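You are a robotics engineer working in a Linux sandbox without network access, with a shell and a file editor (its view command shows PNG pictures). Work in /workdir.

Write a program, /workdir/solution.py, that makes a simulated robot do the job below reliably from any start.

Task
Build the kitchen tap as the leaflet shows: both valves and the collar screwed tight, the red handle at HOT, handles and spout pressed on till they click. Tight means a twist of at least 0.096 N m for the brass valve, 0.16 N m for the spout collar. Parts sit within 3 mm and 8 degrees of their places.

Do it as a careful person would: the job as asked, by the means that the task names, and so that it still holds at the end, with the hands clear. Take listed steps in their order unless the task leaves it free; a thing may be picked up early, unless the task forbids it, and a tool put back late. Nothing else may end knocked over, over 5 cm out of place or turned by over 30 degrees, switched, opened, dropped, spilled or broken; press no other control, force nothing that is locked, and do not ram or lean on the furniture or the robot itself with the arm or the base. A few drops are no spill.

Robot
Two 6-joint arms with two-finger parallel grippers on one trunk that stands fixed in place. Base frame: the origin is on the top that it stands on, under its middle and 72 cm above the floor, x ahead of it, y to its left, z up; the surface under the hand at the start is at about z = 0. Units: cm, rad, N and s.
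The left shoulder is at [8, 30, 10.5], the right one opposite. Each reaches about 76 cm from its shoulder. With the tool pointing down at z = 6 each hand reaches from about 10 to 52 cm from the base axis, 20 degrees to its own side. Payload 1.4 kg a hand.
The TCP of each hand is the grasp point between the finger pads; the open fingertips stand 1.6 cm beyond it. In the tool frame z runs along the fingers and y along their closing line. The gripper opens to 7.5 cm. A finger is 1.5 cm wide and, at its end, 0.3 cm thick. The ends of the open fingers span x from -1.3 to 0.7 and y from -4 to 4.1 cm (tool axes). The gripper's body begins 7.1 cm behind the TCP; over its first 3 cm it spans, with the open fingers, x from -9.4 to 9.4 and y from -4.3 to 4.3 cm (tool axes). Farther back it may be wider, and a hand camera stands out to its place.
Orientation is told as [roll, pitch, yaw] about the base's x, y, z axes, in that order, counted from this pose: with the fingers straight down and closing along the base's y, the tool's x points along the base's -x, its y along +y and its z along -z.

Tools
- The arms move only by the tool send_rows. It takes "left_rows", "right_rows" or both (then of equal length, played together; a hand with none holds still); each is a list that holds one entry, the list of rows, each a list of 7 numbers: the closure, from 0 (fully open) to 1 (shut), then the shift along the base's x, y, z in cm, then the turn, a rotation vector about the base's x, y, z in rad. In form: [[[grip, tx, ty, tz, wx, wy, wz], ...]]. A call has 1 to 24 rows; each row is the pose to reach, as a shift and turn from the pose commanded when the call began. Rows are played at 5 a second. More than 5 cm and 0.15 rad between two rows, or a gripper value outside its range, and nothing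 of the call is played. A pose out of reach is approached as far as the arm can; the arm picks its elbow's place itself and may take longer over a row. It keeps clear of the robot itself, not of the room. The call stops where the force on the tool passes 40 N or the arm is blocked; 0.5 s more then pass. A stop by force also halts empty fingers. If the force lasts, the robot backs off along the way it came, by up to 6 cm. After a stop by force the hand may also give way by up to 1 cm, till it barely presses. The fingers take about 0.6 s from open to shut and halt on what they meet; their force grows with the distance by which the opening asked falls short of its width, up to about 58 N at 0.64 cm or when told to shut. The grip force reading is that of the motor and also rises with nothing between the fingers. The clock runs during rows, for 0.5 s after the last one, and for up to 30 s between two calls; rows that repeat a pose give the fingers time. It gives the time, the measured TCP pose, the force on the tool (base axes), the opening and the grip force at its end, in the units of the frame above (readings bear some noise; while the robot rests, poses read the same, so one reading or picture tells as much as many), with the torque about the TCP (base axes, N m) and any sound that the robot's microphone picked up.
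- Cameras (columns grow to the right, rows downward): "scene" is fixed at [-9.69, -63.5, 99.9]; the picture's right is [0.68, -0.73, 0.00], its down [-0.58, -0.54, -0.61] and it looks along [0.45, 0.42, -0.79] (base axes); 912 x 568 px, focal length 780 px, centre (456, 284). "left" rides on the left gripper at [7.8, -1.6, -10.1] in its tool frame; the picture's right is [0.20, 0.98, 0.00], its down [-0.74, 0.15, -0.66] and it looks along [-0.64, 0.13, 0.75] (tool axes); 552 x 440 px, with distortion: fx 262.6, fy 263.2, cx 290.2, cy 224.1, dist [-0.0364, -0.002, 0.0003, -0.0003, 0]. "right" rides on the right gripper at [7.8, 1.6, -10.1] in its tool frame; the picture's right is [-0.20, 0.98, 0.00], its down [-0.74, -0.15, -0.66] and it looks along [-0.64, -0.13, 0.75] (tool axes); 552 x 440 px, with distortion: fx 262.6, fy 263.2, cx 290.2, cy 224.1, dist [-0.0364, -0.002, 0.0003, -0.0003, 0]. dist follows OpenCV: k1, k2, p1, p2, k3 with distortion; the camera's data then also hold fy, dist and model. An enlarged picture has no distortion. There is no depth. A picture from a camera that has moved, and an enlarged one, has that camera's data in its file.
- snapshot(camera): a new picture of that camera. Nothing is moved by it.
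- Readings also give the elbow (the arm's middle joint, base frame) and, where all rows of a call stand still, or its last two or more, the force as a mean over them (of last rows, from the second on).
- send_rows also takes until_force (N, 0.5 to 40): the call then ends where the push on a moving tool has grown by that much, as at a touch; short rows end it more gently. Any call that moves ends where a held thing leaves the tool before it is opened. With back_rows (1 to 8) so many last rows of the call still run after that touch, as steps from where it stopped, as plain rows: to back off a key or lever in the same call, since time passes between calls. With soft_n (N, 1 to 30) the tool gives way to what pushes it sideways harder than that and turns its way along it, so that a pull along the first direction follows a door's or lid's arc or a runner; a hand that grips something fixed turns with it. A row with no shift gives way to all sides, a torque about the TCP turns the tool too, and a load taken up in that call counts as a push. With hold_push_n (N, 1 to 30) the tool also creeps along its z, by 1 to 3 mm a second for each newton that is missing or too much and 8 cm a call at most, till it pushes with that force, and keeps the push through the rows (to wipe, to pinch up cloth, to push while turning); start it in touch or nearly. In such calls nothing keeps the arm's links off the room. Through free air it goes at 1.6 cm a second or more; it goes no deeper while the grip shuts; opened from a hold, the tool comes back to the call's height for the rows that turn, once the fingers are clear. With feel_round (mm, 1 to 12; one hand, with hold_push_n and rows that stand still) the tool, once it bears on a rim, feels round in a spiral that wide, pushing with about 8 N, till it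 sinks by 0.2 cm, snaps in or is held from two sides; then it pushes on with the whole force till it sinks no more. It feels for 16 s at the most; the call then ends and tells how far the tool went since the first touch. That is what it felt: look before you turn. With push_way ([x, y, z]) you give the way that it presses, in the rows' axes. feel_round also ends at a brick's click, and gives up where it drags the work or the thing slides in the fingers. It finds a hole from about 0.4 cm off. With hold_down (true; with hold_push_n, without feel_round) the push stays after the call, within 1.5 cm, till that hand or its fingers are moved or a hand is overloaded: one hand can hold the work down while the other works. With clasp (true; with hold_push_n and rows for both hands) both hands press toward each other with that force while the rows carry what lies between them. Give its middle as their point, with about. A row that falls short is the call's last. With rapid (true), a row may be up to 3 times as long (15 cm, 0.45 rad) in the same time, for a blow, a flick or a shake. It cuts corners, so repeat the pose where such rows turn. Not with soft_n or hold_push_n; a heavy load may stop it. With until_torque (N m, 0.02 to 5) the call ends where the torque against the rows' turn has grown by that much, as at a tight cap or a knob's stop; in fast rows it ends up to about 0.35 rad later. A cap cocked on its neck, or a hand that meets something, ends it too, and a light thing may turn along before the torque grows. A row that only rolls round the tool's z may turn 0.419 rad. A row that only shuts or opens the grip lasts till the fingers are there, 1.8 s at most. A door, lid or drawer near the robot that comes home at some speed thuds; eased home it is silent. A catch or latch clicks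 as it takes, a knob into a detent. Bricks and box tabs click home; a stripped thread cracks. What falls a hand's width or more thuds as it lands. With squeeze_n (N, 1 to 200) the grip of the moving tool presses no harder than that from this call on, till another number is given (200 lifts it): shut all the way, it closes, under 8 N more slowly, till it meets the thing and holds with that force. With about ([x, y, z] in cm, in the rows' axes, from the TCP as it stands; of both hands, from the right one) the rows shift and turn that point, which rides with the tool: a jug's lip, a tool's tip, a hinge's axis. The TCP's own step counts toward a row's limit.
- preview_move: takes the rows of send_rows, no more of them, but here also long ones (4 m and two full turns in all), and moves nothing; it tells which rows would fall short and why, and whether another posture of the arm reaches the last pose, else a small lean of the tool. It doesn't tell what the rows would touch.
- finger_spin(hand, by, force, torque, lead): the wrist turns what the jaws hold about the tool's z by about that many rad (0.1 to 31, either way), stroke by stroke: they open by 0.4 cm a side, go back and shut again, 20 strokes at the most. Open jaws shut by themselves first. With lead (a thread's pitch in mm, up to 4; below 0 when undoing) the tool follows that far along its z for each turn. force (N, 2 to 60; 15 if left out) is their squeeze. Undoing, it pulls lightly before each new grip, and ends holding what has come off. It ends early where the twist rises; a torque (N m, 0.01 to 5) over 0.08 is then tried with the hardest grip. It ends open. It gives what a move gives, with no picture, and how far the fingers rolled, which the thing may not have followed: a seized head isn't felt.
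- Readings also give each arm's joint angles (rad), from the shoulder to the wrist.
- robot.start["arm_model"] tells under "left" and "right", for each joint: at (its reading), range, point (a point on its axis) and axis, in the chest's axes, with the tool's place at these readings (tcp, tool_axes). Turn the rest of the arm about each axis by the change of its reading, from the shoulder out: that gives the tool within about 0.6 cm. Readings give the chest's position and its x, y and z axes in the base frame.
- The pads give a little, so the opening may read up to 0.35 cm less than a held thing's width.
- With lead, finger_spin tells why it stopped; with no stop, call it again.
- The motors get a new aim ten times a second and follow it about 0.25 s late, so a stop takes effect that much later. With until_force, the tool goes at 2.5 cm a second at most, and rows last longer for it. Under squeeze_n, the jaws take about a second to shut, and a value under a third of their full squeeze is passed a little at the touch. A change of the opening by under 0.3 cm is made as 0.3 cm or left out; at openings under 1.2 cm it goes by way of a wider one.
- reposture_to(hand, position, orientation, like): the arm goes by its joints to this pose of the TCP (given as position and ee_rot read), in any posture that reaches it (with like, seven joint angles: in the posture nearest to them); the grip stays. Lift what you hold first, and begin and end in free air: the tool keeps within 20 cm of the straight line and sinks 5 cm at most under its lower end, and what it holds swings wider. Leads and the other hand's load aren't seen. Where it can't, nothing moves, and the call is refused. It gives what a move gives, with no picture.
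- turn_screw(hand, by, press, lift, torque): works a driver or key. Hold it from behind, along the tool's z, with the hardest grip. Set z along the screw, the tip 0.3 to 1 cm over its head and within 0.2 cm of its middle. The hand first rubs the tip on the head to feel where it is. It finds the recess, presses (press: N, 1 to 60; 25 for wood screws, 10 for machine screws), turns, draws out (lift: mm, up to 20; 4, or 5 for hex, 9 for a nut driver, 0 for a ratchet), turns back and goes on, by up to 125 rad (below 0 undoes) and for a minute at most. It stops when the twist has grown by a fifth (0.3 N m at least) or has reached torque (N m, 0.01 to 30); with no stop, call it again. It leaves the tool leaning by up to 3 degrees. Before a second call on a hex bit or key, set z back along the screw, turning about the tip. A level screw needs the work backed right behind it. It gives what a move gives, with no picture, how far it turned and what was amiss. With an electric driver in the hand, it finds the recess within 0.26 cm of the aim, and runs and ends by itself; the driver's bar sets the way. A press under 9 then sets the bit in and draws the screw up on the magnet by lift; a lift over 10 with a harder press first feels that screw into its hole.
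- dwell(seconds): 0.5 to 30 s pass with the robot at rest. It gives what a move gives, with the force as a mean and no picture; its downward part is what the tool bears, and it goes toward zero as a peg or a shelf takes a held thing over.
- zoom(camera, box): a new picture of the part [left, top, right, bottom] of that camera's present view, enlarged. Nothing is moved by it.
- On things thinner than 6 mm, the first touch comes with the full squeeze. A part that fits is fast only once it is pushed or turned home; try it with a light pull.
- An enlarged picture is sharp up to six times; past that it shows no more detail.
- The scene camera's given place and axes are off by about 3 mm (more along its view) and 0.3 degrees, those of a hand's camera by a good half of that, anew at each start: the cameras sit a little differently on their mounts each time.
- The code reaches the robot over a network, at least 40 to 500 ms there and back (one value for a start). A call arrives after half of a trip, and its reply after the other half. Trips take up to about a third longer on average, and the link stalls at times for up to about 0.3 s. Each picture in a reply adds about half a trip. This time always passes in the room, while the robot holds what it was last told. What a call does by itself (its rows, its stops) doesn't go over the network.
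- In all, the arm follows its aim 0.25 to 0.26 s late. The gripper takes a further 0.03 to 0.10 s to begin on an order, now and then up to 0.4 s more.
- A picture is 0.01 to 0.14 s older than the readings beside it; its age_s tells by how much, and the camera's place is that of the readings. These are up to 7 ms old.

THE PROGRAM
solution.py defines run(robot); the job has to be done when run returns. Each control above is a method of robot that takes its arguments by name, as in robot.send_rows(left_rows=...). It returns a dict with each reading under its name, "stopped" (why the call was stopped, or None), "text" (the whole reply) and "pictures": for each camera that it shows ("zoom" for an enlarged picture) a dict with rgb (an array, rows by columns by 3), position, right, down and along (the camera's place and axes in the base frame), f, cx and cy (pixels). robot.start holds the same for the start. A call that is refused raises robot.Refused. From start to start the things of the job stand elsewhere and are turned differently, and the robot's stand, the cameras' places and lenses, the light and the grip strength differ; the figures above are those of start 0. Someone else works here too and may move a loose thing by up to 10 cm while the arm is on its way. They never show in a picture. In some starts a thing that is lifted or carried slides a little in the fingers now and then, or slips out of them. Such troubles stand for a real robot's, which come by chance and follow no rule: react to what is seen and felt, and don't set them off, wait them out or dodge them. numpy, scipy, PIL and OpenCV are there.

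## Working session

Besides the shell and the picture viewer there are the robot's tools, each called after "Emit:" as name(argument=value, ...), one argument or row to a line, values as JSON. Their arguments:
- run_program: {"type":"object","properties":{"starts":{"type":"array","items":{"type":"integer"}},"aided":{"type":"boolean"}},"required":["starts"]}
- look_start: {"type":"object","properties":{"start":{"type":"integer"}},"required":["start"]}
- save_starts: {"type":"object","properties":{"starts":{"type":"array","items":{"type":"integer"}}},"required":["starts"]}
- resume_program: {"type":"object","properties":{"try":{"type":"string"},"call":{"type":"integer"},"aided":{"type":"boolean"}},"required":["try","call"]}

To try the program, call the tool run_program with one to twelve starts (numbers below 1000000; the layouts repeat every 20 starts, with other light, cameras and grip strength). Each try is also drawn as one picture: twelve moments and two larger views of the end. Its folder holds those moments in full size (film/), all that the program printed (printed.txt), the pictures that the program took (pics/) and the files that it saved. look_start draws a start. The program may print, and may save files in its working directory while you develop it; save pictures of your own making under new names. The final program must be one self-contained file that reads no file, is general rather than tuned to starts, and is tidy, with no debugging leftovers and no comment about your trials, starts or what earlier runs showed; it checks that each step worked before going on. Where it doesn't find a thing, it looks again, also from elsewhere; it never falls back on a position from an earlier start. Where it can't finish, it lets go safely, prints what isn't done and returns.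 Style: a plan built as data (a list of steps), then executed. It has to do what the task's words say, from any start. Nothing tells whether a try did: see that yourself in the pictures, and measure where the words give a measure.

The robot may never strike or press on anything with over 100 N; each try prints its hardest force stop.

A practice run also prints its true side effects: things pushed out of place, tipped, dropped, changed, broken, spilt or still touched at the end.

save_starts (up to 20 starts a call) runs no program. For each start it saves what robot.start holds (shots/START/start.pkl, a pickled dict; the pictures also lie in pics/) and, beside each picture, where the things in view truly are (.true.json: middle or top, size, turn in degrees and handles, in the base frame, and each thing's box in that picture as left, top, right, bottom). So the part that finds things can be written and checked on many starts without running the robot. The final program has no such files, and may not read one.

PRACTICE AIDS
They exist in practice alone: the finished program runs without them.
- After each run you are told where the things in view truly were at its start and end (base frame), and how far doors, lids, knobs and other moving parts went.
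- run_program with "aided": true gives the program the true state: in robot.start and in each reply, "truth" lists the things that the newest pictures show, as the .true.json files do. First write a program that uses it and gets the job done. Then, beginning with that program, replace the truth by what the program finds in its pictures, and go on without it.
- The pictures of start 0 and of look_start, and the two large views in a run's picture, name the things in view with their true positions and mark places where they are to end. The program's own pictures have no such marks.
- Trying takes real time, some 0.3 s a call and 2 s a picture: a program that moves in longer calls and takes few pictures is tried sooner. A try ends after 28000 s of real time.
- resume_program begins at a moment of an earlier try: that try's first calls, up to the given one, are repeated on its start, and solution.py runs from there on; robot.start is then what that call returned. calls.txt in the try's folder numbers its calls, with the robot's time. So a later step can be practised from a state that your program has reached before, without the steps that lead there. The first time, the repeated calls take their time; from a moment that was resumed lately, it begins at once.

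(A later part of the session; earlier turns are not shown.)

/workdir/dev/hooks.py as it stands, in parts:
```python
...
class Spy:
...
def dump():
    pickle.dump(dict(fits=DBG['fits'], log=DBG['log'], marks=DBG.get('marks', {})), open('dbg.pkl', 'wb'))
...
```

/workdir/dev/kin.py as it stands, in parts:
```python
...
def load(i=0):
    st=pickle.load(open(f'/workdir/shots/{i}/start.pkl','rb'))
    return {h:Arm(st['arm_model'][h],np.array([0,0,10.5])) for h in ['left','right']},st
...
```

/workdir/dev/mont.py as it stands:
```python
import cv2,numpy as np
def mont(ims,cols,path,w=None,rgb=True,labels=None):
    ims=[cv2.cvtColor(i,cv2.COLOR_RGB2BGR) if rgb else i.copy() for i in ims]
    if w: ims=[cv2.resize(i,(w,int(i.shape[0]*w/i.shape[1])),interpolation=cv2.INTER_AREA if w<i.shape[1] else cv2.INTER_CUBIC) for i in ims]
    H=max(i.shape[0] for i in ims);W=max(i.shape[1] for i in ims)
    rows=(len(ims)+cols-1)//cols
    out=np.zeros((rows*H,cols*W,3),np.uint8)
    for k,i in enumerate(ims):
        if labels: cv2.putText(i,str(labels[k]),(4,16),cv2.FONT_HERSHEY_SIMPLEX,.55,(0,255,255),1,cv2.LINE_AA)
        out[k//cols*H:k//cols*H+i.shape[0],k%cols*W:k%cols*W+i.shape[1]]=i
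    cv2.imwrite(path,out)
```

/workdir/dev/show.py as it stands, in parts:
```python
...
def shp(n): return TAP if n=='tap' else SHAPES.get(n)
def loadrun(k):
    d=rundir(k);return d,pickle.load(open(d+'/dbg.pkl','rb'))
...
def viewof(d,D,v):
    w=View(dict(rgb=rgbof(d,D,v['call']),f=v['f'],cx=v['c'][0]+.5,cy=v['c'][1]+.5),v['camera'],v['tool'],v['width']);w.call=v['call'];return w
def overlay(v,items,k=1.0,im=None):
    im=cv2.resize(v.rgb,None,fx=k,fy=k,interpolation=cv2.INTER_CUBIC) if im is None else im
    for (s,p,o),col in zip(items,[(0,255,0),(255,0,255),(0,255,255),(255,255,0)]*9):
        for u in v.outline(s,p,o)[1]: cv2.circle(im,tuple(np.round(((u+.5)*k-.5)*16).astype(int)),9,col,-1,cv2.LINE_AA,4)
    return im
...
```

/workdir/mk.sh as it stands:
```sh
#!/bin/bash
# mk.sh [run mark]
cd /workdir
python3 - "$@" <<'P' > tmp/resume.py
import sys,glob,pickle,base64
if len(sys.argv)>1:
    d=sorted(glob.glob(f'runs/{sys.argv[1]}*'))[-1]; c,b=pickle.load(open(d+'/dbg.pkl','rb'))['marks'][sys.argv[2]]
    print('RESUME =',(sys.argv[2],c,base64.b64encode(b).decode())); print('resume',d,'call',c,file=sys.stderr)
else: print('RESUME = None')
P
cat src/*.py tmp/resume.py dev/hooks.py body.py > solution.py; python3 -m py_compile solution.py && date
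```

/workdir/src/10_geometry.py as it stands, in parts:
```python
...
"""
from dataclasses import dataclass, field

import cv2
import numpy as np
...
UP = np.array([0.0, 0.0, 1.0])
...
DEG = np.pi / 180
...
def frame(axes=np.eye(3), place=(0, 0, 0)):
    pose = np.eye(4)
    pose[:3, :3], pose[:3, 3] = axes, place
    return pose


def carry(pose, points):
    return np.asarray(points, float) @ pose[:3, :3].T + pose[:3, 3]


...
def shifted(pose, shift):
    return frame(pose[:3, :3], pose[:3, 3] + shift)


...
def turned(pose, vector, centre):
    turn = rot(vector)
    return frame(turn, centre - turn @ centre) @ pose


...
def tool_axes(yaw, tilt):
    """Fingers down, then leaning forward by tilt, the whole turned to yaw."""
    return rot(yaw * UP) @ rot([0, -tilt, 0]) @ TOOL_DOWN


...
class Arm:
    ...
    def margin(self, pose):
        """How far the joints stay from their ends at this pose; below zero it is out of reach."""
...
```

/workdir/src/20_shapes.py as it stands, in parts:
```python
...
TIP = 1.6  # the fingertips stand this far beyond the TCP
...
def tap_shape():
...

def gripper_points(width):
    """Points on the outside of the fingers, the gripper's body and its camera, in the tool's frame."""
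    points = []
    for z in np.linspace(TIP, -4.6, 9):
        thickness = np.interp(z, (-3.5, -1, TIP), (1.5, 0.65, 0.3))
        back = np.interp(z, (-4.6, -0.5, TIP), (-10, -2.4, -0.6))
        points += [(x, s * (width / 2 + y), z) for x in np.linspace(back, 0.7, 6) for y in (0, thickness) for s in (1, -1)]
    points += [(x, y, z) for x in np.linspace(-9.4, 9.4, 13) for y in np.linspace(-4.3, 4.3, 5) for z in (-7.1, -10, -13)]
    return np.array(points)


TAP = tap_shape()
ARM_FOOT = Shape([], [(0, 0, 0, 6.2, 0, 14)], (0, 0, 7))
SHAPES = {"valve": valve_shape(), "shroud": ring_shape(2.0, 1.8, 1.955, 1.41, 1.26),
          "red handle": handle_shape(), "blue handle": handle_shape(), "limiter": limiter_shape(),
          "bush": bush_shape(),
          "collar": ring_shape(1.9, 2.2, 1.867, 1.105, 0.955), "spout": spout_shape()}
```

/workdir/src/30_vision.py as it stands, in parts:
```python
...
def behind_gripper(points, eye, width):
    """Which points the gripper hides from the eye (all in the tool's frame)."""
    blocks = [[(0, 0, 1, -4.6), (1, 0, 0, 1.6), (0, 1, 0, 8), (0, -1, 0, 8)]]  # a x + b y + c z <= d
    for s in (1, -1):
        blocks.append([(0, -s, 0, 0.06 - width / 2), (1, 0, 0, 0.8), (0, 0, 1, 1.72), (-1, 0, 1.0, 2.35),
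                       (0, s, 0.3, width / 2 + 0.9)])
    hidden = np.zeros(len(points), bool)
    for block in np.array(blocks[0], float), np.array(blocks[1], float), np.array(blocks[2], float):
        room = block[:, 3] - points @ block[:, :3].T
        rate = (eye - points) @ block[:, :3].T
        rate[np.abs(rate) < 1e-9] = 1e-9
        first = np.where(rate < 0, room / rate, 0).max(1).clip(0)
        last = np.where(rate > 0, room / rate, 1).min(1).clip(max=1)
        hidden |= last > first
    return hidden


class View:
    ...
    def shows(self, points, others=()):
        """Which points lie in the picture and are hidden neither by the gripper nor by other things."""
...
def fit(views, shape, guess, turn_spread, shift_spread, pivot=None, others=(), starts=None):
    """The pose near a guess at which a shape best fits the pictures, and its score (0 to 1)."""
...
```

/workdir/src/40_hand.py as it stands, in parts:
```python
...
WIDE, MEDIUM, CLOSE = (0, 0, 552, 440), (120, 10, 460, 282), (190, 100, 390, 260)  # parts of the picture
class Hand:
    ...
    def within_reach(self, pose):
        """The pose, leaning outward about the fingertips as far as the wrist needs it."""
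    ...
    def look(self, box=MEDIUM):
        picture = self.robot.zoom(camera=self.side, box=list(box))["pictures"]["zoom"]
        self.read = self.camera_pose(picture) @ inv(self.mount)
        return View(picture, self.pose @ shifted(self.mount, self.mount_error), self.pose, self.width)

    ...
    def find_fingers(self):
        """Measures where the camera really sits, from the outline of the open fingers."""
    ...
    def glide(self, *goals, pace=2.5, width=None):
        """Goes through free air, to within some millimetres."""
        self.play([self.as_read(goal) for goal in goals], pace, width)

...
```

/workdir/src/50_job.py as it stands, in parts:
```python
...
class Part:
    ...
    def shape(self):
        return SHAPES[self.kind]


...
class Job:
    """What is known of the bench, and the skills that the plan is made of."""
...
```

View /workdir/tmp/a.png

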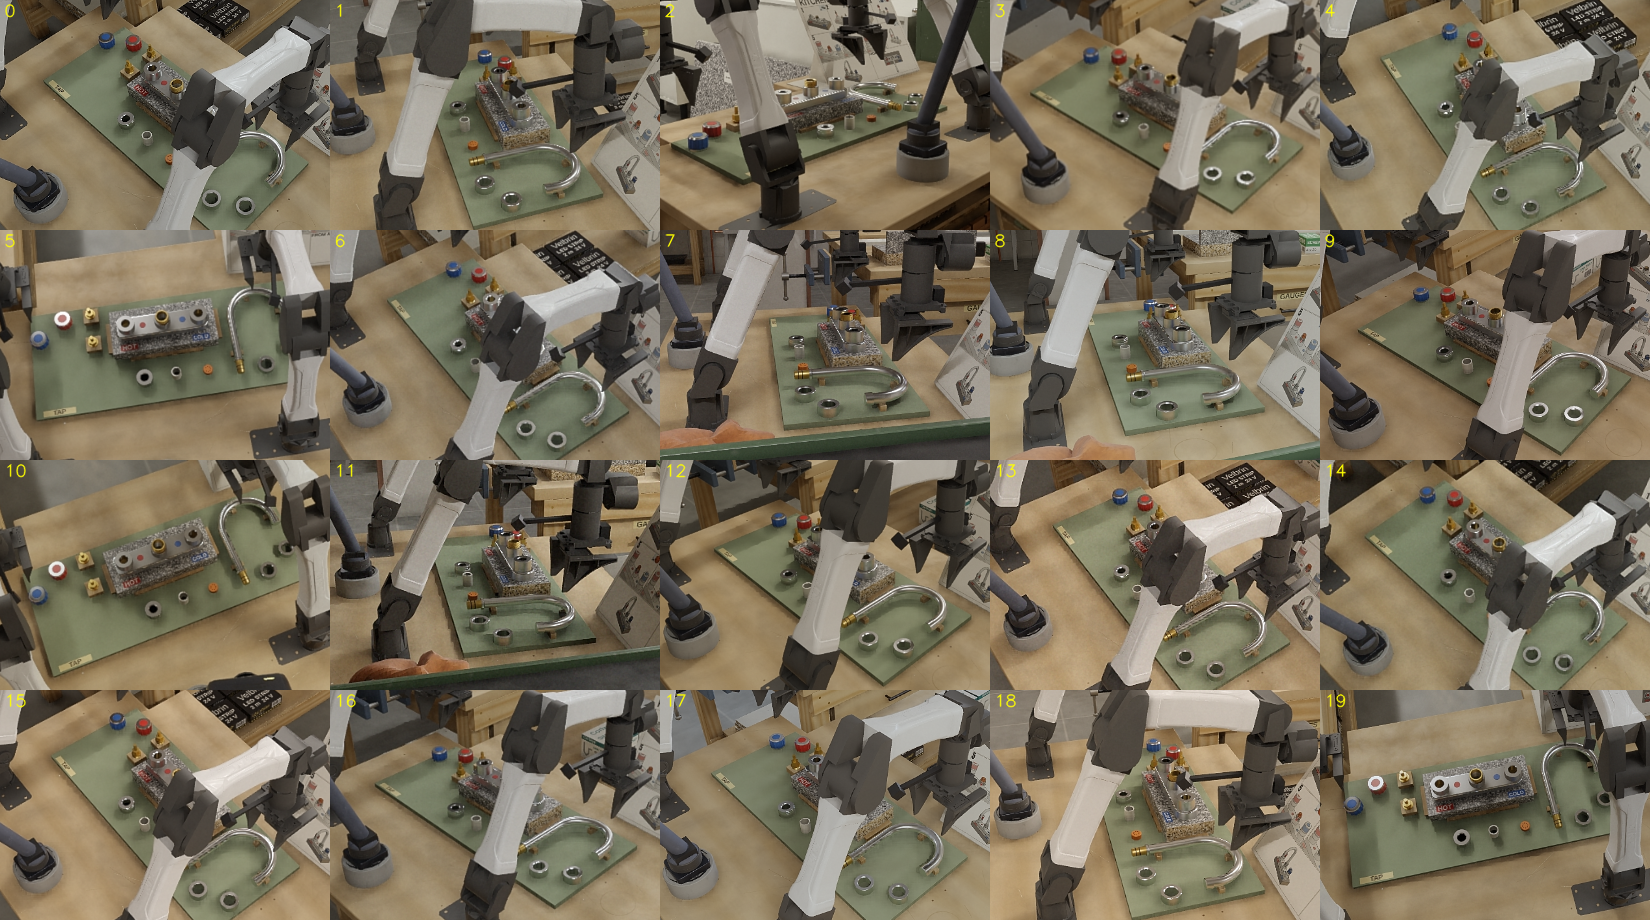

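```bash
cd /workdir && cp -r src tmp/src_v1 && python3 - <<'E'
import re
p='src/20_shapes.py'; s=open(p).read()
a=s.index('def gripper_points(width):'); b=s.index('TAP = tap_shape()')
s=s[:a]+'''def gripper_points(width):
    """Points on the outside of the fingers, the gripper's body and its camera, in the tool's frame."""
    points = []
    for z in np.linspace(TIP, -5.3, 10):
        thickness = np.interp(z, (-5.3, -3.5, -1, TIP), (2.5, 1.5, 0.65, 0.3))
        back = np.interp(z, (-5.3, -3.3, -0.5, TIP), (-9.2, -5.0, -2.4, -0.6))
        points += [(x, s * (width / 2 + y), z) for x in np.linspace(back, 0.7, 6) for y in (0, thickness) for s in (1, -1)]
    points += product(np.linspace(-9.4, 2.4, 9), np.linspace(-4.3, 4.3, 5), (-7.1, -9.5))
    points += product((-7.4, -4, -0.6), (-3, 0, 3), (-12, -15, -18))
    points += product((3.5, 6.5, 9.9), (-3.3, 0, 3.3), (-9.3, -12.7))
    return np.array(points)


'''+s[b:]
open(p,'w').write(s)
p='src/10_geometry.py'; s=open(p).read()
s=s.replace('from dataclasses import dataclass, field\n','from dataclasses import dataclass\nfrom itertools import product\n')
open(p,'w').write(s)
p='src/30_vision.py'; s=open(p).read()
a=s.index('    blocks = [[(0, 0, 1, -4.6)'); b=s.index('        room = block[:, 3]')
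s=s[:a]+'''    blocks = [[(0, 0, 1, -6.9), (1, 0, 0, 2.5), (0, 1, 0, 4.6), (0, -1, 0, 4.6)]]  # a x + b y + c z <= d
    for s in (1, -1):
        inner = (0, -s, 0, 0.06 - width / 2)
        blocks += [[inner, (1, 0, 0, 0.8), (0, 0, 1, 1.72), (-1, 0, 1.0, 2.35), (0, s, 0.3, width / 2 + 0.9)],
                   [inner, (1, 0, 0, 1.6), (0, 0, 1, -5.0), (0, s, 0, width / 2 + 2.9)]]
    hidden = np.zeros(len(points), bool)
    for block in blocks:
        block = np.array(block + [(-1, 0, 0, 9.5), (0, 0, -1, 20)], float)
'''+s[b:]
open(p,'w').write(s)
E
cat > tmp/t15.py <<'E'
import sys; sys.path.insert(0,'dev')
from show import *
d,D=loadrun('019')
ims=[]
for f in D['fits'][:4]:
    v=viewof(d,D,f['views'][0])
    # occlusion mask
    yy,xx=np.mgrid[0:v.rgb.shape[0]:4,0:v.rgb.shape[1]:4]
    rays=np.c_[(np.c_[xx.ravel(),yy.ravel()]-v.centre)/v.focal,np.ones(xx.size)]*40
    hid=~v.shows(carry(v.camera,rays))
    o=[(shp(a),b) for a,b in f['others']]
    starts=[turned(f['guess'],a*DEG*UP,carry(f['guess'],2*UP)) for a in (0,-4,4,-8,8)]
    p,s=fit([v],SHAPES['spout'],f['guess'],3*DEG,.5,others=o,starts=starts)
    print(s,p[:3,3],p[:3,2],p[:3,1])
    im=overlay(v,[(SHAPES['spout'],p,o)],1.4)
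    for x,y in zip(xx.ravel()[hid],yy.ravel()[hid]): im[int(y*1.4),int(x*1.4)]=(255,0,0)
    ims.append(im)
mont(ims,2,'tmp/a.png')
E
python3 tmp/t15.py
cat > tmp/t16.py <<'E'
import sys; sys.path.insert(0,'dev'); sys.path.insert(0,'tmp')
from show import *
from t11 import arms
a=arms['left']
for z in (14,18,22,26,30):
    print(z,[(r,next((t for t in range(-20,60,3) if a.margin(frame(tool_axes(0,t*DEG),(a.base[0]+r,a.base[1],z)))>.03),None)) for r in (14,18,22,26,32,40,46,52)])
E
python3 tmp/t16.py
```

```text
0.5343522979384212 [ 22.04 -19.72   3.94] [ 1.    0.01 -0.02] [0.02 0.01 1.  ]
0.5688449125026787 [ 22.1  -19.87   3.46] [ 1.    0.01 -0.06] [ 0.06 -0.    1.  ]
0.5142910043132878 [ 22.19 -19.95   3.53] [ 1.    0.01 -0.08] [ 0.08 -0.03  1.  ]
0.6376645894318936 [ 21.93 -20.03   5.76] [ 1.    0.01 -0.04] [ 0.04 -0.03  1.  ]
14 [(14, -8), (18, -8), (22, -8), (26, -5), (32, -2), (40, 7), (46, 16), (52, 28)]
18 [(14, 10), (18, 4), (22, 4), (26, 4), (32, 7), (40, 13), (46, 22), (52, 34)]
22 [(14, 22), (18, 16), (22, 13), (26, 13), (32, 16), (40, 22), (46, 28), (52, 40)]
26 [(14, 34), (18, 28), (22, 25), (26, 22), (32, 22), (40, 28), (46, 34), (52, 46)]
30 [(14, 43), (18, 37), (22, 34), (26, 31), (32, 31), (40, 34), (46, 43), (52, 52)]
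```

View /workdir/tmp/a.png

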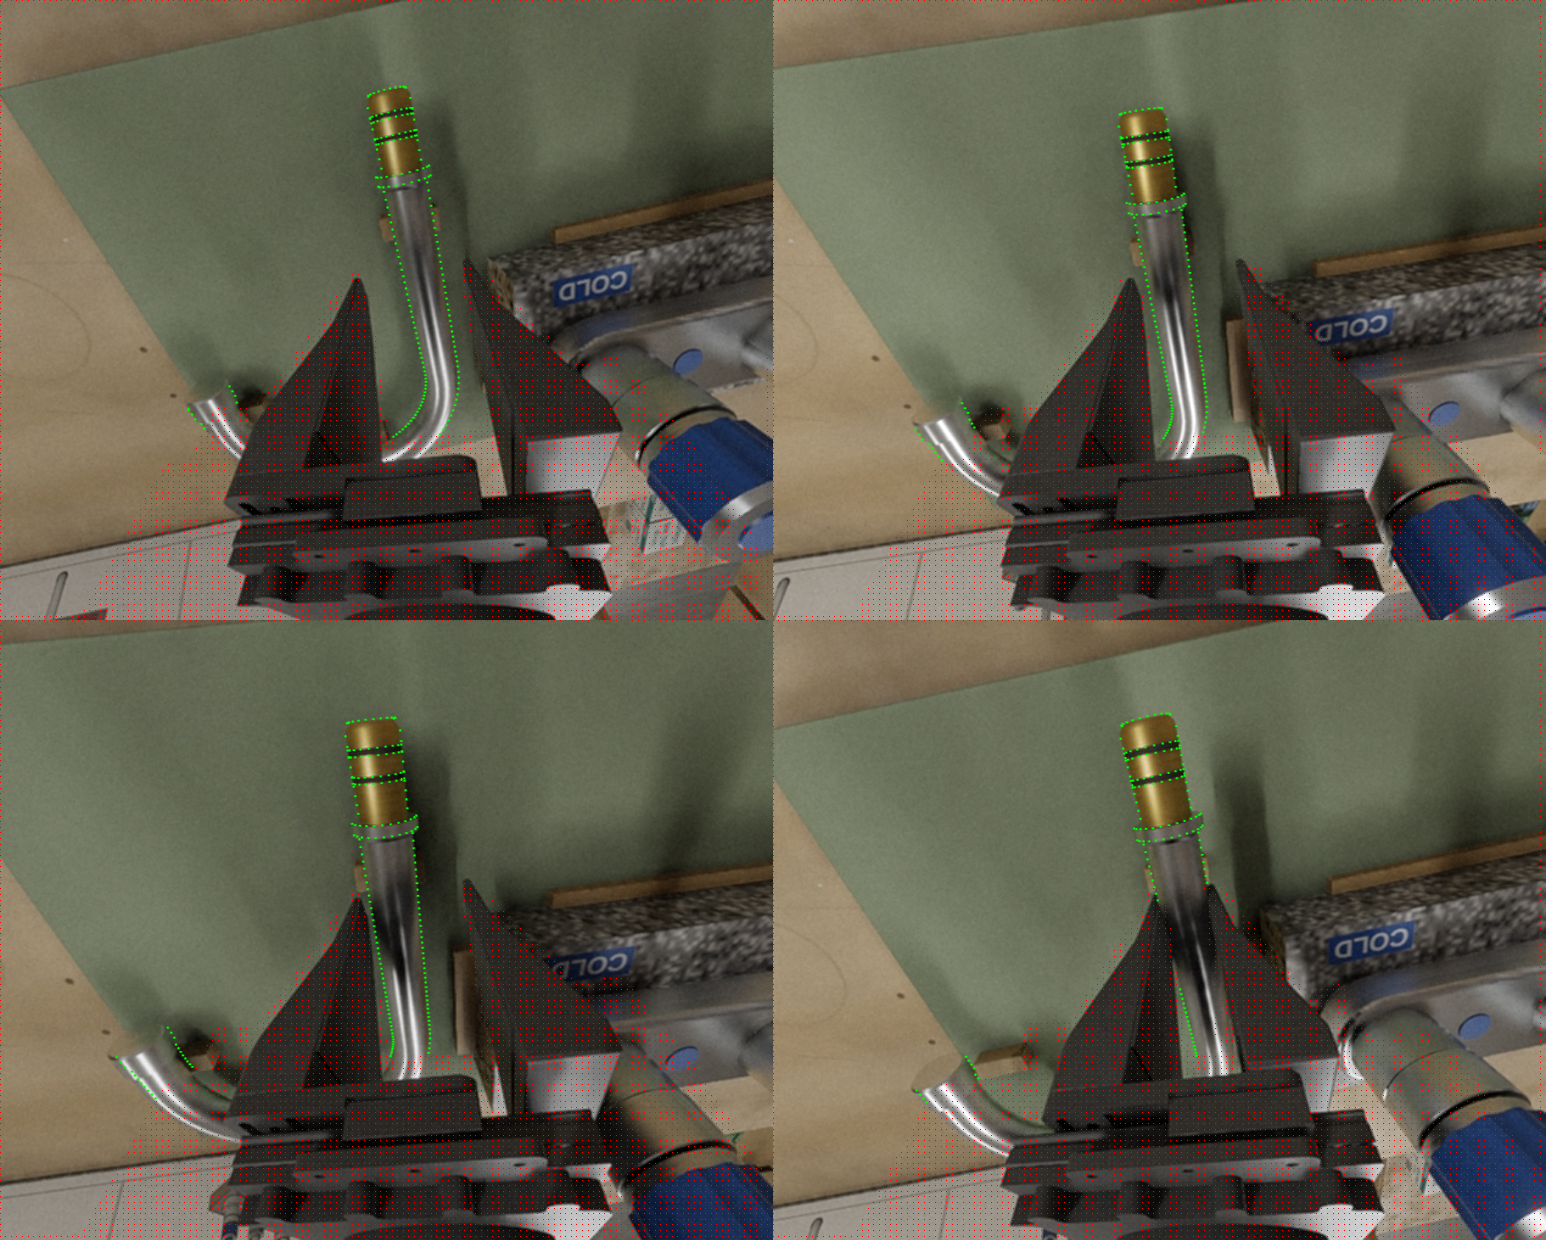

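```bash
cd /workdir && python3 - <<'E'
p='src/30_vision.py'; s=open(p).read()
s=s.replace("[[(0, 0, 1, -6.9), (1, 0, 0, 2.5), (0, 1, 0, 4.6), (0, -1, 0, 4.6)]]","[[(0, 0, 1, -6.3), (1, 0, 0, 1.4), (0, 1, 0, 4.5), (0, -1, 0, 4.5)]]")
s=s.replace("[inner, (1, 0, 0, 1.6), (0, 0, 1, -5.0), (0, s, 0, width / 2 + 2.9)]","[inner, (1, 0, 0, 1.0), (0, 0, 1, -4.8), (0, s, 0, width / 2 + 2.4)]")
open(p,'w').write(s)
E
cat > body.py <<'E'
def run(robot):
    robot=Spy(robot); V=[]
    try:
        job=Job(robot)
        def keep(h,tag,box):
            v=h.look(box); V.append(dict(side=h.side,tag=tag,call=v.call,f=v.focal,c=v.centre,camera=v.camera,tool=v.tool,width=v.width))
        def lookout(h,r,a,z=22):
            b=-np.sign(h.arm.base[1])*a*DEG
            return h.within_reach(frame(tool_axes(b,16*DEG),(*h.arm.base+r*np.array([np.cos(b),np.sin(b)]),z)))
        for h in job.hands:
            print(h.find_fingers(),h.mount_error)
            h.glide(h.within_reach(shifted(h.pose,(-6,0,9))),lookout(h,22,35))
        for h in job.hands:
            keep(h,'a',WIDE)
            for x in (0,138,276):
                for y in (0,130): keep(h,'tile',(x,y,x+276,y+220))
        for h in job.hands:
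            h.glide(lookout(h,22,0)); keep(h,'b',WIDE)
        for h in job.hands:
            h.glide(lookout(h,22,65)); keep(h,'c',WIDE)
            h.glide(lookout(h,38,35,23)); keep(h,'d',WIDE)
            h.glide(lookout(h,22,0))
    finally: pickle.dump(V,open('views.pkl','wb')); dump()
E
./mk.sh
```

```text
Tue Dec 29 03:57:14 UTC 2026
```

Emit:
run_program(
  starts=[0,3,8,11,14,17],
)

```text
start 0: the program ran to its end; ended at 29 s after 32 calls; force stops 0; side effects: none; picture: runs/021_start0/film.png
truly, at the start (base frame, cm): valve shroud middle [24.0, -26.8, 2.1], turned -90.0 degrees; valve shroud middle [27.5, -33.2, 2.1], turned -90.0 degrees; flow limiter middle [25.0, -13.0, 1.8], turned -90.0 degrees; spout bush middle [25.0, -5.5, 2.6], turned -90.0 degrees; brass valve middle [35.5, 13.0, 3.9], turned -90.0 degrees; red tap handle middle [42.5, 19.7, 2.7], turned -90.0 degrees; brass valve middle [42.8, 13.0, 3.9], turned -90.0 degrees; blue tap handle middle [38.3, 25.7, 2.7], turned -90.0 degrees; spout collar middle [25.0, 2.0, 2.3], turned -90.0 degrees; swan neck spout middle [33.2, -27.0, 3.4], turned -125.0 degrees; tap leaflet middle [60.2, -45.4, 13.3], turned -90.0 degrees; tap body middle [36.5, -4.0, 6.0], turned -90.0 degrees; tap kit board middle [32.5, -4.0, 1.4], turned -90.0 degrees; vice jaw middle [41.4, 64.0, 9.3], slid to -0.2 (shut -0.2, open 5.5); worktop end piece middle [72.0, 45.0, 19.4], turned 0.0 degrees; vice handle middle [29.3, 64.0, 5.7], turned to 0.0 degrees (shut 0.0, open 4900.0)
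truly, at the end (base frame, cm): valve shroud middle [24.0, -26.8, 2.1], turned -90.0 degrees; valve shroud middle [27.5, -33.2, 2.1], turned -90.0 degrees; flow limiter middle [25.0, -13.0, 1.8], turned -90.0 degrees; brass valve middle [35.5, 13.0, 3.9], turned -90.0 degrees; red tap handle middle [42.5, 19.7, 2.7], turned -90.0 degrees; brass valve middle [42.8, 13.0, 3.9], turned -90.0 degrees; blue tap handle middle [38.3, 25.7, 2.7], turned -90.0 degrees; spout collar middle [25.0, 2.0, 2.3], turned -90.0 degrees; swan neck spout middle [33.2, -27.0, 3.4], turned -125.0 degrees; tap body middle [36.5, -4.0, 6.0], turned -90.0 degrees; tap kit board middle [32.5, -4.0, 1.4], turned -90.0 degrees; vice handle middle [29.3, 64.0, 5.7], turned to 0.0 degrees (shut 0.0, open 4900.0); tap leaflet middle [60.2, -45.4, 13.3], turned -90.0 degrees; vice jaw middle [41.4, 64.0, 9.3], slid to -0.2 (shut -0.2, open 5.5)
truly, parts that move: vice jaw slides from -2 (shut) to 55 (open) mm: -2 at the start, -2 to -2 on the way, -2 at the end; vice handle turns from 0 (shut) to 4900 (open) degrees: 0 at the start, 0 to 0 on the way, 0 at the end
True [ 0.37  0.19 -0.48]
True [ 0.06 -0.02  0.09]

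start 3: the program ran to its end; ended at 29 s after 32 calls; force stops 0; side effects: none; picture: runs/021_start3/film.png
truly, at the start (base frame, cm): valve shroud middle [24.0, -26.8, 2.1], turned -90.0 degrees; valve shroud middle [27.5, -33.2, 2.1], turned -90.0 degrees; flow limiter middle [25.0, -13.0, 1.8], turned -90.0 degrees; spout bush middle [25.0, -5.5, 2.6], turned -90.0 degrees; brass valve middle [35.5, 13.0, 3.9], turned -90.0 degrees; red tap handle middle [42.5, 19.7, 2.7], turned -90.0 degrees; brass valve middle [42.8, 13.0, 3.9], turned -90.0 degrees; blue tap handle middle [38.3, 25.7, 2.7], turned -90.0 degrees; spout collar middle [25.0, 2.0, 2.3], turned -90.0 degrees; swan neck spout middle [33.2, -27.0, 3.4], turned -125.0 degrees; tap leaflet middle [59.9, -43.7, 13.3], turned -93.0 degrees; tap body middle [36.5, -4.0, 6.0], turned -90.0 degrees; tap kit board middle [32.5, -4.0, 1.4], turned -90.0 degrees; vice jaw middle [41.4, 64.0, 9.3], slid to -0.2 (shut -0.2, open 5.5); worktop end piece middle [72.0, 45.0, 19.4], turned 0.0 degrees; vice handle middle [29.3, 64.0, 5.7], turned to 0.0 degrees (shut 0.0, open 4900.0)
truly, at the end (base frame, cm): valve shroud middle [24.0, -26.8, 2.1], turned -90.0 degrees; valve shroud middle [27.5, -33.2, 2.1], turned -90.0 degrees; brass valve middle [35.5, 13.0, 3.9], turned -90.0 degrees; red tap handle middle [42.5, 19.7, 2.7], turned -90.0 degrees; brass valve middle [42.8, 13.0, 3.9], turned -90.0 degrees; blue tap handle middle [38.3, 25.7, 2.7], turned -90.0 degrees; spout collar middle [25.0, 2.0, 2.3], turned -90.0 degrees; swan neck spout middle [33.2, -27.0, 3.4], turned -125.0 degrees; tap body middle [36.5, -4.0, 6.0], turned -90.0 degrees; tap kit board middle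 [32.5, -4.0, 1.4], turned -90.0 degrees; tap leaflet middle [59.9, -43.7, 13.3], turned -93.0 degrees; vice handle middle [29.3, 64.0, 5.7], turned to 0.0 degrees (shut 0.0, open 4900.0); vice jaw middle [41.4, 64.0, 9.3], slid to -0.2 (shut -0.2, open 5.5); orange t-shirt middle [7.7, -59.7, 4.4], its own corners (two of the hem, then the upper outer ends) [[-1.7, -60.5, 0.3], [8.7, -57.9, 0.2], [-0.4, -72.6, 1.2], [0.8, -53.8, 0.1]], the middle of its top edge [18.7, -62.9, 0.5], 12% lying open
truly, parts that move: vice jaw slides from -2 (shut) to 55 (open) mm: -2 at the start, -2 to -2 on the way, -2 at the end; vice handle turns from 0 (shut) to 4900 (open) degrees: 0 at the start, 0 to 0 on the way, 0 at the end
True [ 0.28 -0.15 -0.06]
True [-0.04 -0.2  -0.43]

start 8: the program ran to its end; ended at 29 s after 32 calls; force stops 0; side effects: none; picture: runs/021_start8/film.png
truly, at the start (base frame, cm): valve shroud middle [24.0, -26.8, 2.1], turned -90.0 degrees; valve shroud middle [27.5, -33.2, 2.1], turned -90.0 degrees; flow limiter middle [25.0, -13.0, 1.8], turned -90.0 degrees; spout bush middle [25.0, -5.5, 2.6], turned -90.0 degrees; brass valve middle [35.5, 13.0, 3.9], turned -90.0 degrees; red tap handle middle [42.5, 19.7, 2.7], turned -90.0 degrees; brass valve middle [42.8, 13.0, 3.9], turned -90.0 degrees; blue tap handle middle [38.3, 25.7, 2.7], turned -90.0 degrees; spout collar middle [25.0, 2.0, 2.3], turned -90.0 degrees; swan neck spout middle [33.2, -27.0, 3.4], turned -125.0 degrees; tap leaflet middle [59.9, -45.8, 13.3], turned -86.0 degrees; tap body middle [36.5, -4.0, 6.0], turned -90.0 degrees; tap kit board middle [32.5, -4.0, 1.4], turned -90.0 degrees; vice jaw middle [41.4, 64.0, 9.3], slid to -0.2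 (shut -0.2, open 5.5); worktop end piece middle [72.0, 45.0, 19.4], turned 0.0 degrees; vice handle middle [29.3, 64.0, 5.7], turned to 0.0 degrees (shut 0.0, open 4900.0)
truly, at the end (base frame, cm): valve shroud middle [24.0, -26.8, 2.1], turned -90.0 degrees; valve shroud middle [27.5, -33.2, 2.1], turned -90.0 degrees; flow limiter middle [25.0, -13.0, 1.8], turned -90.0 degrees; spout bush middle [25.0, -5.5, 2.6], turned -90.0 degrees; brass valve middle [35.5, 13.0, 3.9], turned -90.0 degrees; red tap handle middle [42.5, 19.7, 2.7], turned -90.0 degrees; brass valve middle [42.8, 13.0, 3.9], turned -90.0 degrees; blue tap handle middle [38.3, 25.7, 2.7], turned -90.0 degrees; spout collar middle [25.0, 2.0, 2.3], turned -90.0 degrees; swan neck spout middle [33.2, -27.0, 3.4], turned -125.0 degrees; tap body middle [36.5, -4.0, 6.0], turned -90.0 degrees; tap kit board middle [32.5, -4.0, 1.4], turned -90.0 degrees; tap leaflet middle [59.9, -45.8, 13.3], turned -86.0 degrees; vice handle middle [29.3, 64.0, 5.7], turned to 0.0 degrees (shut 0.0, open 4900.0); vice jaw middle [41.4, 64.0, 9.3], slid to -0.2 (shut -0.2, open 5.5); orange t-shirt middle [7.7, -59.7, 4.4], its own corners (two of the hem, then the upper outer ends) [[-1.7, -60.5, 0.3], [8.7, -57.9, 0.2], [-0.4, -72.6, 1.2], [0.8, -53.8, 0.1]], the middle of its top edge [18.7, -62.9, 0.5], 12% lying open
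truly, parts that move: vice jaw slides from -2 (shut) to 55 (open) mm: -2 at the start, -2 to -2 on the way, -2 at the end; vice handle turns from 0 (shut) to 4900 (open) degrees: 0 at the start, 0 to 0 on the way, 0 at the end
True [0.06 0.01 0.11]
True [ 0.29 -0.05 -0.21]

start 11: the program ran to its end; ended at 42 s after 32 calls; force stops 0; side effects: none; picture: runs/021_start11/film.png
truly, at the start (base frame, cm): valve shroud middle [24.0, -26.8, 2.1], turned -90.0 degrees; valve shroud middle [27.5, -33.2, 2.1], turned -90.0 degrees; flow limiter middle [25.0, -13.0, 1.8], turned -90.0 degrees; spout bush middle [25.0, -5.5, 2.6], turned -90.0 degrees; brass valve middle [35.5, 13.0, 3.9], turned -90.0 degrees; red tap handle middle [42.5, 19.7, 2.7], turned -90.0 degrees; brass valve middle [42.8, 13.0, 3.9], turned -90.0 degrees; blue tap handle middle [38.3, 25.7, 2.7], turned -90.0 degrees; spout collar middle [25.0, 2.0, 2.3], turned -90.0 degrees; swan neck spout middle [33.2, -27.0, 3.4], turned -125.0 degrees; tap leaflet middle [60.3, -44.2, 13.3], turned -88.0 degrees; tap body middle [36.5, -4.0, 6.0], turned -90.0 degrees; tap kit board middle [32.5, -4.0, 1.4], turned -90.0 degrees; vice jaw middle [41.4, 64.0, 9.3], slid to -0.2 (shut -0.2, open 5.5); worktop end piece middle [72.0, 45.0, 19.4], turned 0.0 degrees; vice handle middle [29.3, 64.0, 5.7], turned to 0.0 degrees (shut 0.0, open 4900.0)
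truly, at the end (base frame, cm): valve shroud middle [24.0, -26.8, 2.1], turned -90.0 degrees; valve shroud middle [27.5, -33.2, 2.1], turned -90.0 degrees; flow limiter middle [25.0, -13.0, 1.8], turned -90.0 degrees; spout bush middle [25.0, -5.5, 2.6], turned -90.0 degrees; brass valve middle [35.5, 13.0, 3.9], turned -90.0 degrees; red tap handle middle [42.5, 19.7, 2.7], turned -90.0 degrees; brass valve middle [42.8, 13.0, 3.9], turned -90.0 degrees; blue tap handle middle [38.3, 25.7, 2.7], turned -90.0 degrees; spout collar middle [25.0, 2.0, 2.3], turned -90.0 degrees; swan neck spout middle [33.2, -27.0, 3.4], turned -125.0 degrees; tap body middle [36.5, -4.0, 6.0], turned -90.0 degrees; tap kit board middle [32.5, -4.0, 1.4], turned -90.0 degrees; tap leaflet middle [60.3, -44.2, 13.3], turned -88.0 degrees; vice handle middle [29.3, 64.0, 5.7], turned to 0.0 degrees (shut 0.0, open 4900.0); vice jaw middle [41.4, 64.0, 9.3], slid to -0.2 (shut -0.2, open 5.5); orange t-shirt middle [7.7, -59.7, 4.4], its own corners (two of the hem, then the upper outer ends) [[-1.7, -60.5, 0.3], [8.7, -57.9, 0.2], [-0.4, -72.6, 1.2], [0.8, -53.8, 0.1]], the middle of its top edge [18.7, -62.9, 0.5], 12% lying open
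truly, parts that move: vice jaw slides from -2 (shut) to 55 (open) mm: -2 at the start, -2 to -2 on the way, -2 at the end; vice handle turns from 0 (shut) to 4900 (open) degrees: 0 at the start, 0 to 0 on the way, 0 at the end
True [0.06 0.05 0.11]
True [0.17 0.03 0.03]

start 14: the program ran to its end; ended at 39 s after 32 calls; force stops 0; side effects: none; picture: runs/021_start14/film.png
truly, at the start (base frame, cm): valve shroud middle [24.0, -26.8, 2.1], turned -90.0 degrees; valve shroud middle [27.5, -33.2, 2.1], turned -90.0 degrees; spout bush middle [25.0, -5.5, 2.6], turned -90.0 degrees; brass valve middle [35.5, 13.0, 3.9], turned -90.0 degrees; red tap handle middle [42.5, 19.7, 2.7], turned -90.0 degrees; brass valve middle [42.8, 13.0, 3.9], turned -90.0 degrees; blue tap handle middle [38.3, 25.7, 2.7], turned -90.0 degrees; spout collar middle [25.0, 2.0, 2.3], turned -90.0 degrees; swan neck spout middle [33.2, -27.0, 3.4], turned -125.0 degrees; tap leaflet middle [59.4, -45.5, 13.3], turned -87.0 degrees; tap body middle [36.5, -4.0, 6.0], turned -90.0 degrees; tap kit board middle [32.5, -4.0, 1.4], turned -90.0 degrees; vice jaw middle [41.4, 64.0, 9.3], slid to -0.2 (shut -0.2, open 5.5); worktop end piece middle [72.0, 45.0, 19.4], turned 0.0 degrees; vice handle middle [29.3, 64.0, 5.7], turned to 0.0 degrees (shut 0.0, open 4900.0); orange t-shirt middle [7.7, -59.7, 4.4], its own corners (two of the hem, then the upper outer ends) [[-1.7, -60.5, 0.3], [8.7, -57.9, 0.2], [-0.4, -72.6, 1.2], [0.8, -53.8, 0.1]], the middle of its top edge [18.7, -62.9, 0.5], 12% lying open
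truly, at the end (base frame, cm): valve shroud middle [24.0, -26.8, 2.1], turned -90.0 degrees; valve shroud middle [27.5, -33.2, 2.1], turned -90.0 degrees; flow limiter middle [25.0, -13.0, 1.8], turned -90.0 degrees; brass valve middle [35.5, 13.0, 3.9], turned -90.0 degrees; red tap handle middle [42.5, 19.7, 2.7], turned -90.0 degrees; brass valve middle [42.8, 13.0, 3.9], turned -90.0 degrees; blue tap handle middle [38.3, 25.7, 2.7], turned -90.0 degrees; spout collar middle [25.0, 2.0, 2.3], turned -90.0 degrees; swan neck spout middle [33.2, -27.0, 3.4], turned -125.0 degrees; tap body middle [36.5, -4.0, 6.0], turned -90.0 degrees; tap kit board middle [32.5, -4.0, 1.4], turned -90.0 degrees; tap leaflet middle [59.4, -45.5, 13.3], turned -87.0 degrees; vice handle middle [29.3, 64.0, 5.7], turned to 0.0 degrees (shut 0.0, open 4900.0); vice jaw middle [41.4, 64.0, 9.3], slid to -0.2 (shut -0.2, open 5.5); orange t-shirt middle [7.7, -59.7, 4.4], its own corners (two of the hem, then the upper outer ends) [[-1.7, -60.5, 0.3], [8.7, -57.9, 0.2], [-0.4, -72.6, 1.2], [0.8, -53.8, 0.1]], the middle of its top edge [18.7, -62.9, 0.5], 12% lying open
truly, parts that move: vice jaw slides from -2 (shut) to 55 (open) mm: -2 at the start, -2 to -2 on the way, -2 at the end; vice handle turns from 0 (shut) to 4900 (open) degrees: 0 at the start, 0 to 0 on the way, 0 at the end
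True [ 0.11 -0.05 -0.09]
True [-0.01 -0.03  0.23]

start 17: the program ran to its end; ended at 33 s after 32 calls; force stops 0; side effects: none; picture: runs/021_start17/film.png
truly, at the start (base frame, cm): valve shroud middle [24.0, -26.8, 2.1], turned -90.0 degrees; valve shroud middle [27.5, -33.2, 2.1], turned -90.0 degrees; spout bush middle [25.0, -5.5, 2.6], turned -90.0 degrees; brass valve middle [35.5, 13.0, 3.9], turned -90.0 degrees; red tap handle middle [42.5, 19.7, 2.7], turned -90.0 degrees; brass valve middle [42.8, 13.0, 3.9], turned -90.0 degrees; blue tap handle middle [38.3, 25.7, 2.7], turned -90.0 degrees; spout collar middle [25.0, 2.0, 2.3], turned -90.0 degrees; swan neck spout middle [33.2, -27.0, 3.4], turned -125.0 degrees; tap leaflet middle [60.6, -44.5, 13.3], turned -87.0 degrees; tap body middle [36.5, -4.0, 6.0], turned -90.0 degrees; tap kit board middle [32.5, -4.0, 1.4], turned -90.0 degrees; vice jaw middle [41.4, 64.0, 9.3], slid to -0.2 (shut -0.2, open 5.5); worktop end piece middle [72.0, 45.0, 19.4], turned 0.0 degrees; vice handle middle [29.3, 64.0, 5.7], turned to 0.0 degrees (shut 0.0, open 4900.0)
truly, at the end (base frame, cm): valve shroud middle [24.0, -26.8, 2.1], turned -90.0 degrees; valve shroud middle [27.5, -33.2, 2.1], turned -90.0 degrees; flow limiter middle [25.0, -13.0, 1.8], turned -90.0 degrees; spout bush middle [25.0, -5.5, 2.6], turned -90.0 degrees; brass valve middle [35.5, 13.0, 3.9], turned -90.0 degrees; red tap handle middle [42.5, 19.7, 2.7], turned -90.0 degrees; brass valve middle [42.8, 13.0, 3.9], turned -90.0 degrees; blue tap handle middle [38.3, 25.7, 2.7], turned -90.0 degrees; spout collar middle [25.0, 2.0, 2.3], turned -90.0 degrees; swan neck spout middle [33.2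, -27.0, 3.4], turned -125.0 degrees; tap body middle [36.5, -4.0, 6.0], turned -90.0 degrees; tap kit board middle [32.5, -4.0, 1.4], turned -90.0 degrees; tap leaflet middle [60.6, -44.5, 13.3], turned -87.0 degrees; vice handle middle [29.3, 64.0, 5.7], turned to 0.0 degrees (shut 0.0, open 4900.0); vice jaw middle [41.4, 64.0, 9.3], slid to -0.2 (shut -0.2, open 5.5)
truly, parts that move: vice jaw slides from -2 (shut) to 55 (open) mm: -2 at the start, -2 to -2 on the way, -2 at the end; vice handle turns from 0 (shut) to 4900 (open) degrees: 0 at the start, 0 to 0 on the way, 0 at the end
True [ 0.02 -0.02  0.38]
True [ 0.   -0.11  0.15]
```

```bash
cd /workdir && cat > dev/sv.py <<'E'
from show import *
def views(st):
    d,D=loadrun(f'021_start{st}'); V=pickle.load(open(d+'/views.pkl','rb')); out=[]
    for v in V:
        w=viewof(d,D,v); w.tag,w.side=v['tag'],v['side']; out.append(w)
    return out
STARTS=(0,3,8,11,14,17)
E
python3 - <<'E'
import sys; sys.path.insert(0,'/workdir/dev')
from sv import *
V=[v for v in views(8) if v.tag!='tile']
mont([v.rgb for v in V],3,'/workdir/tmp/a.png',labels=[v.side+v.tag for v in V])
E
```

```text
(no output)
```

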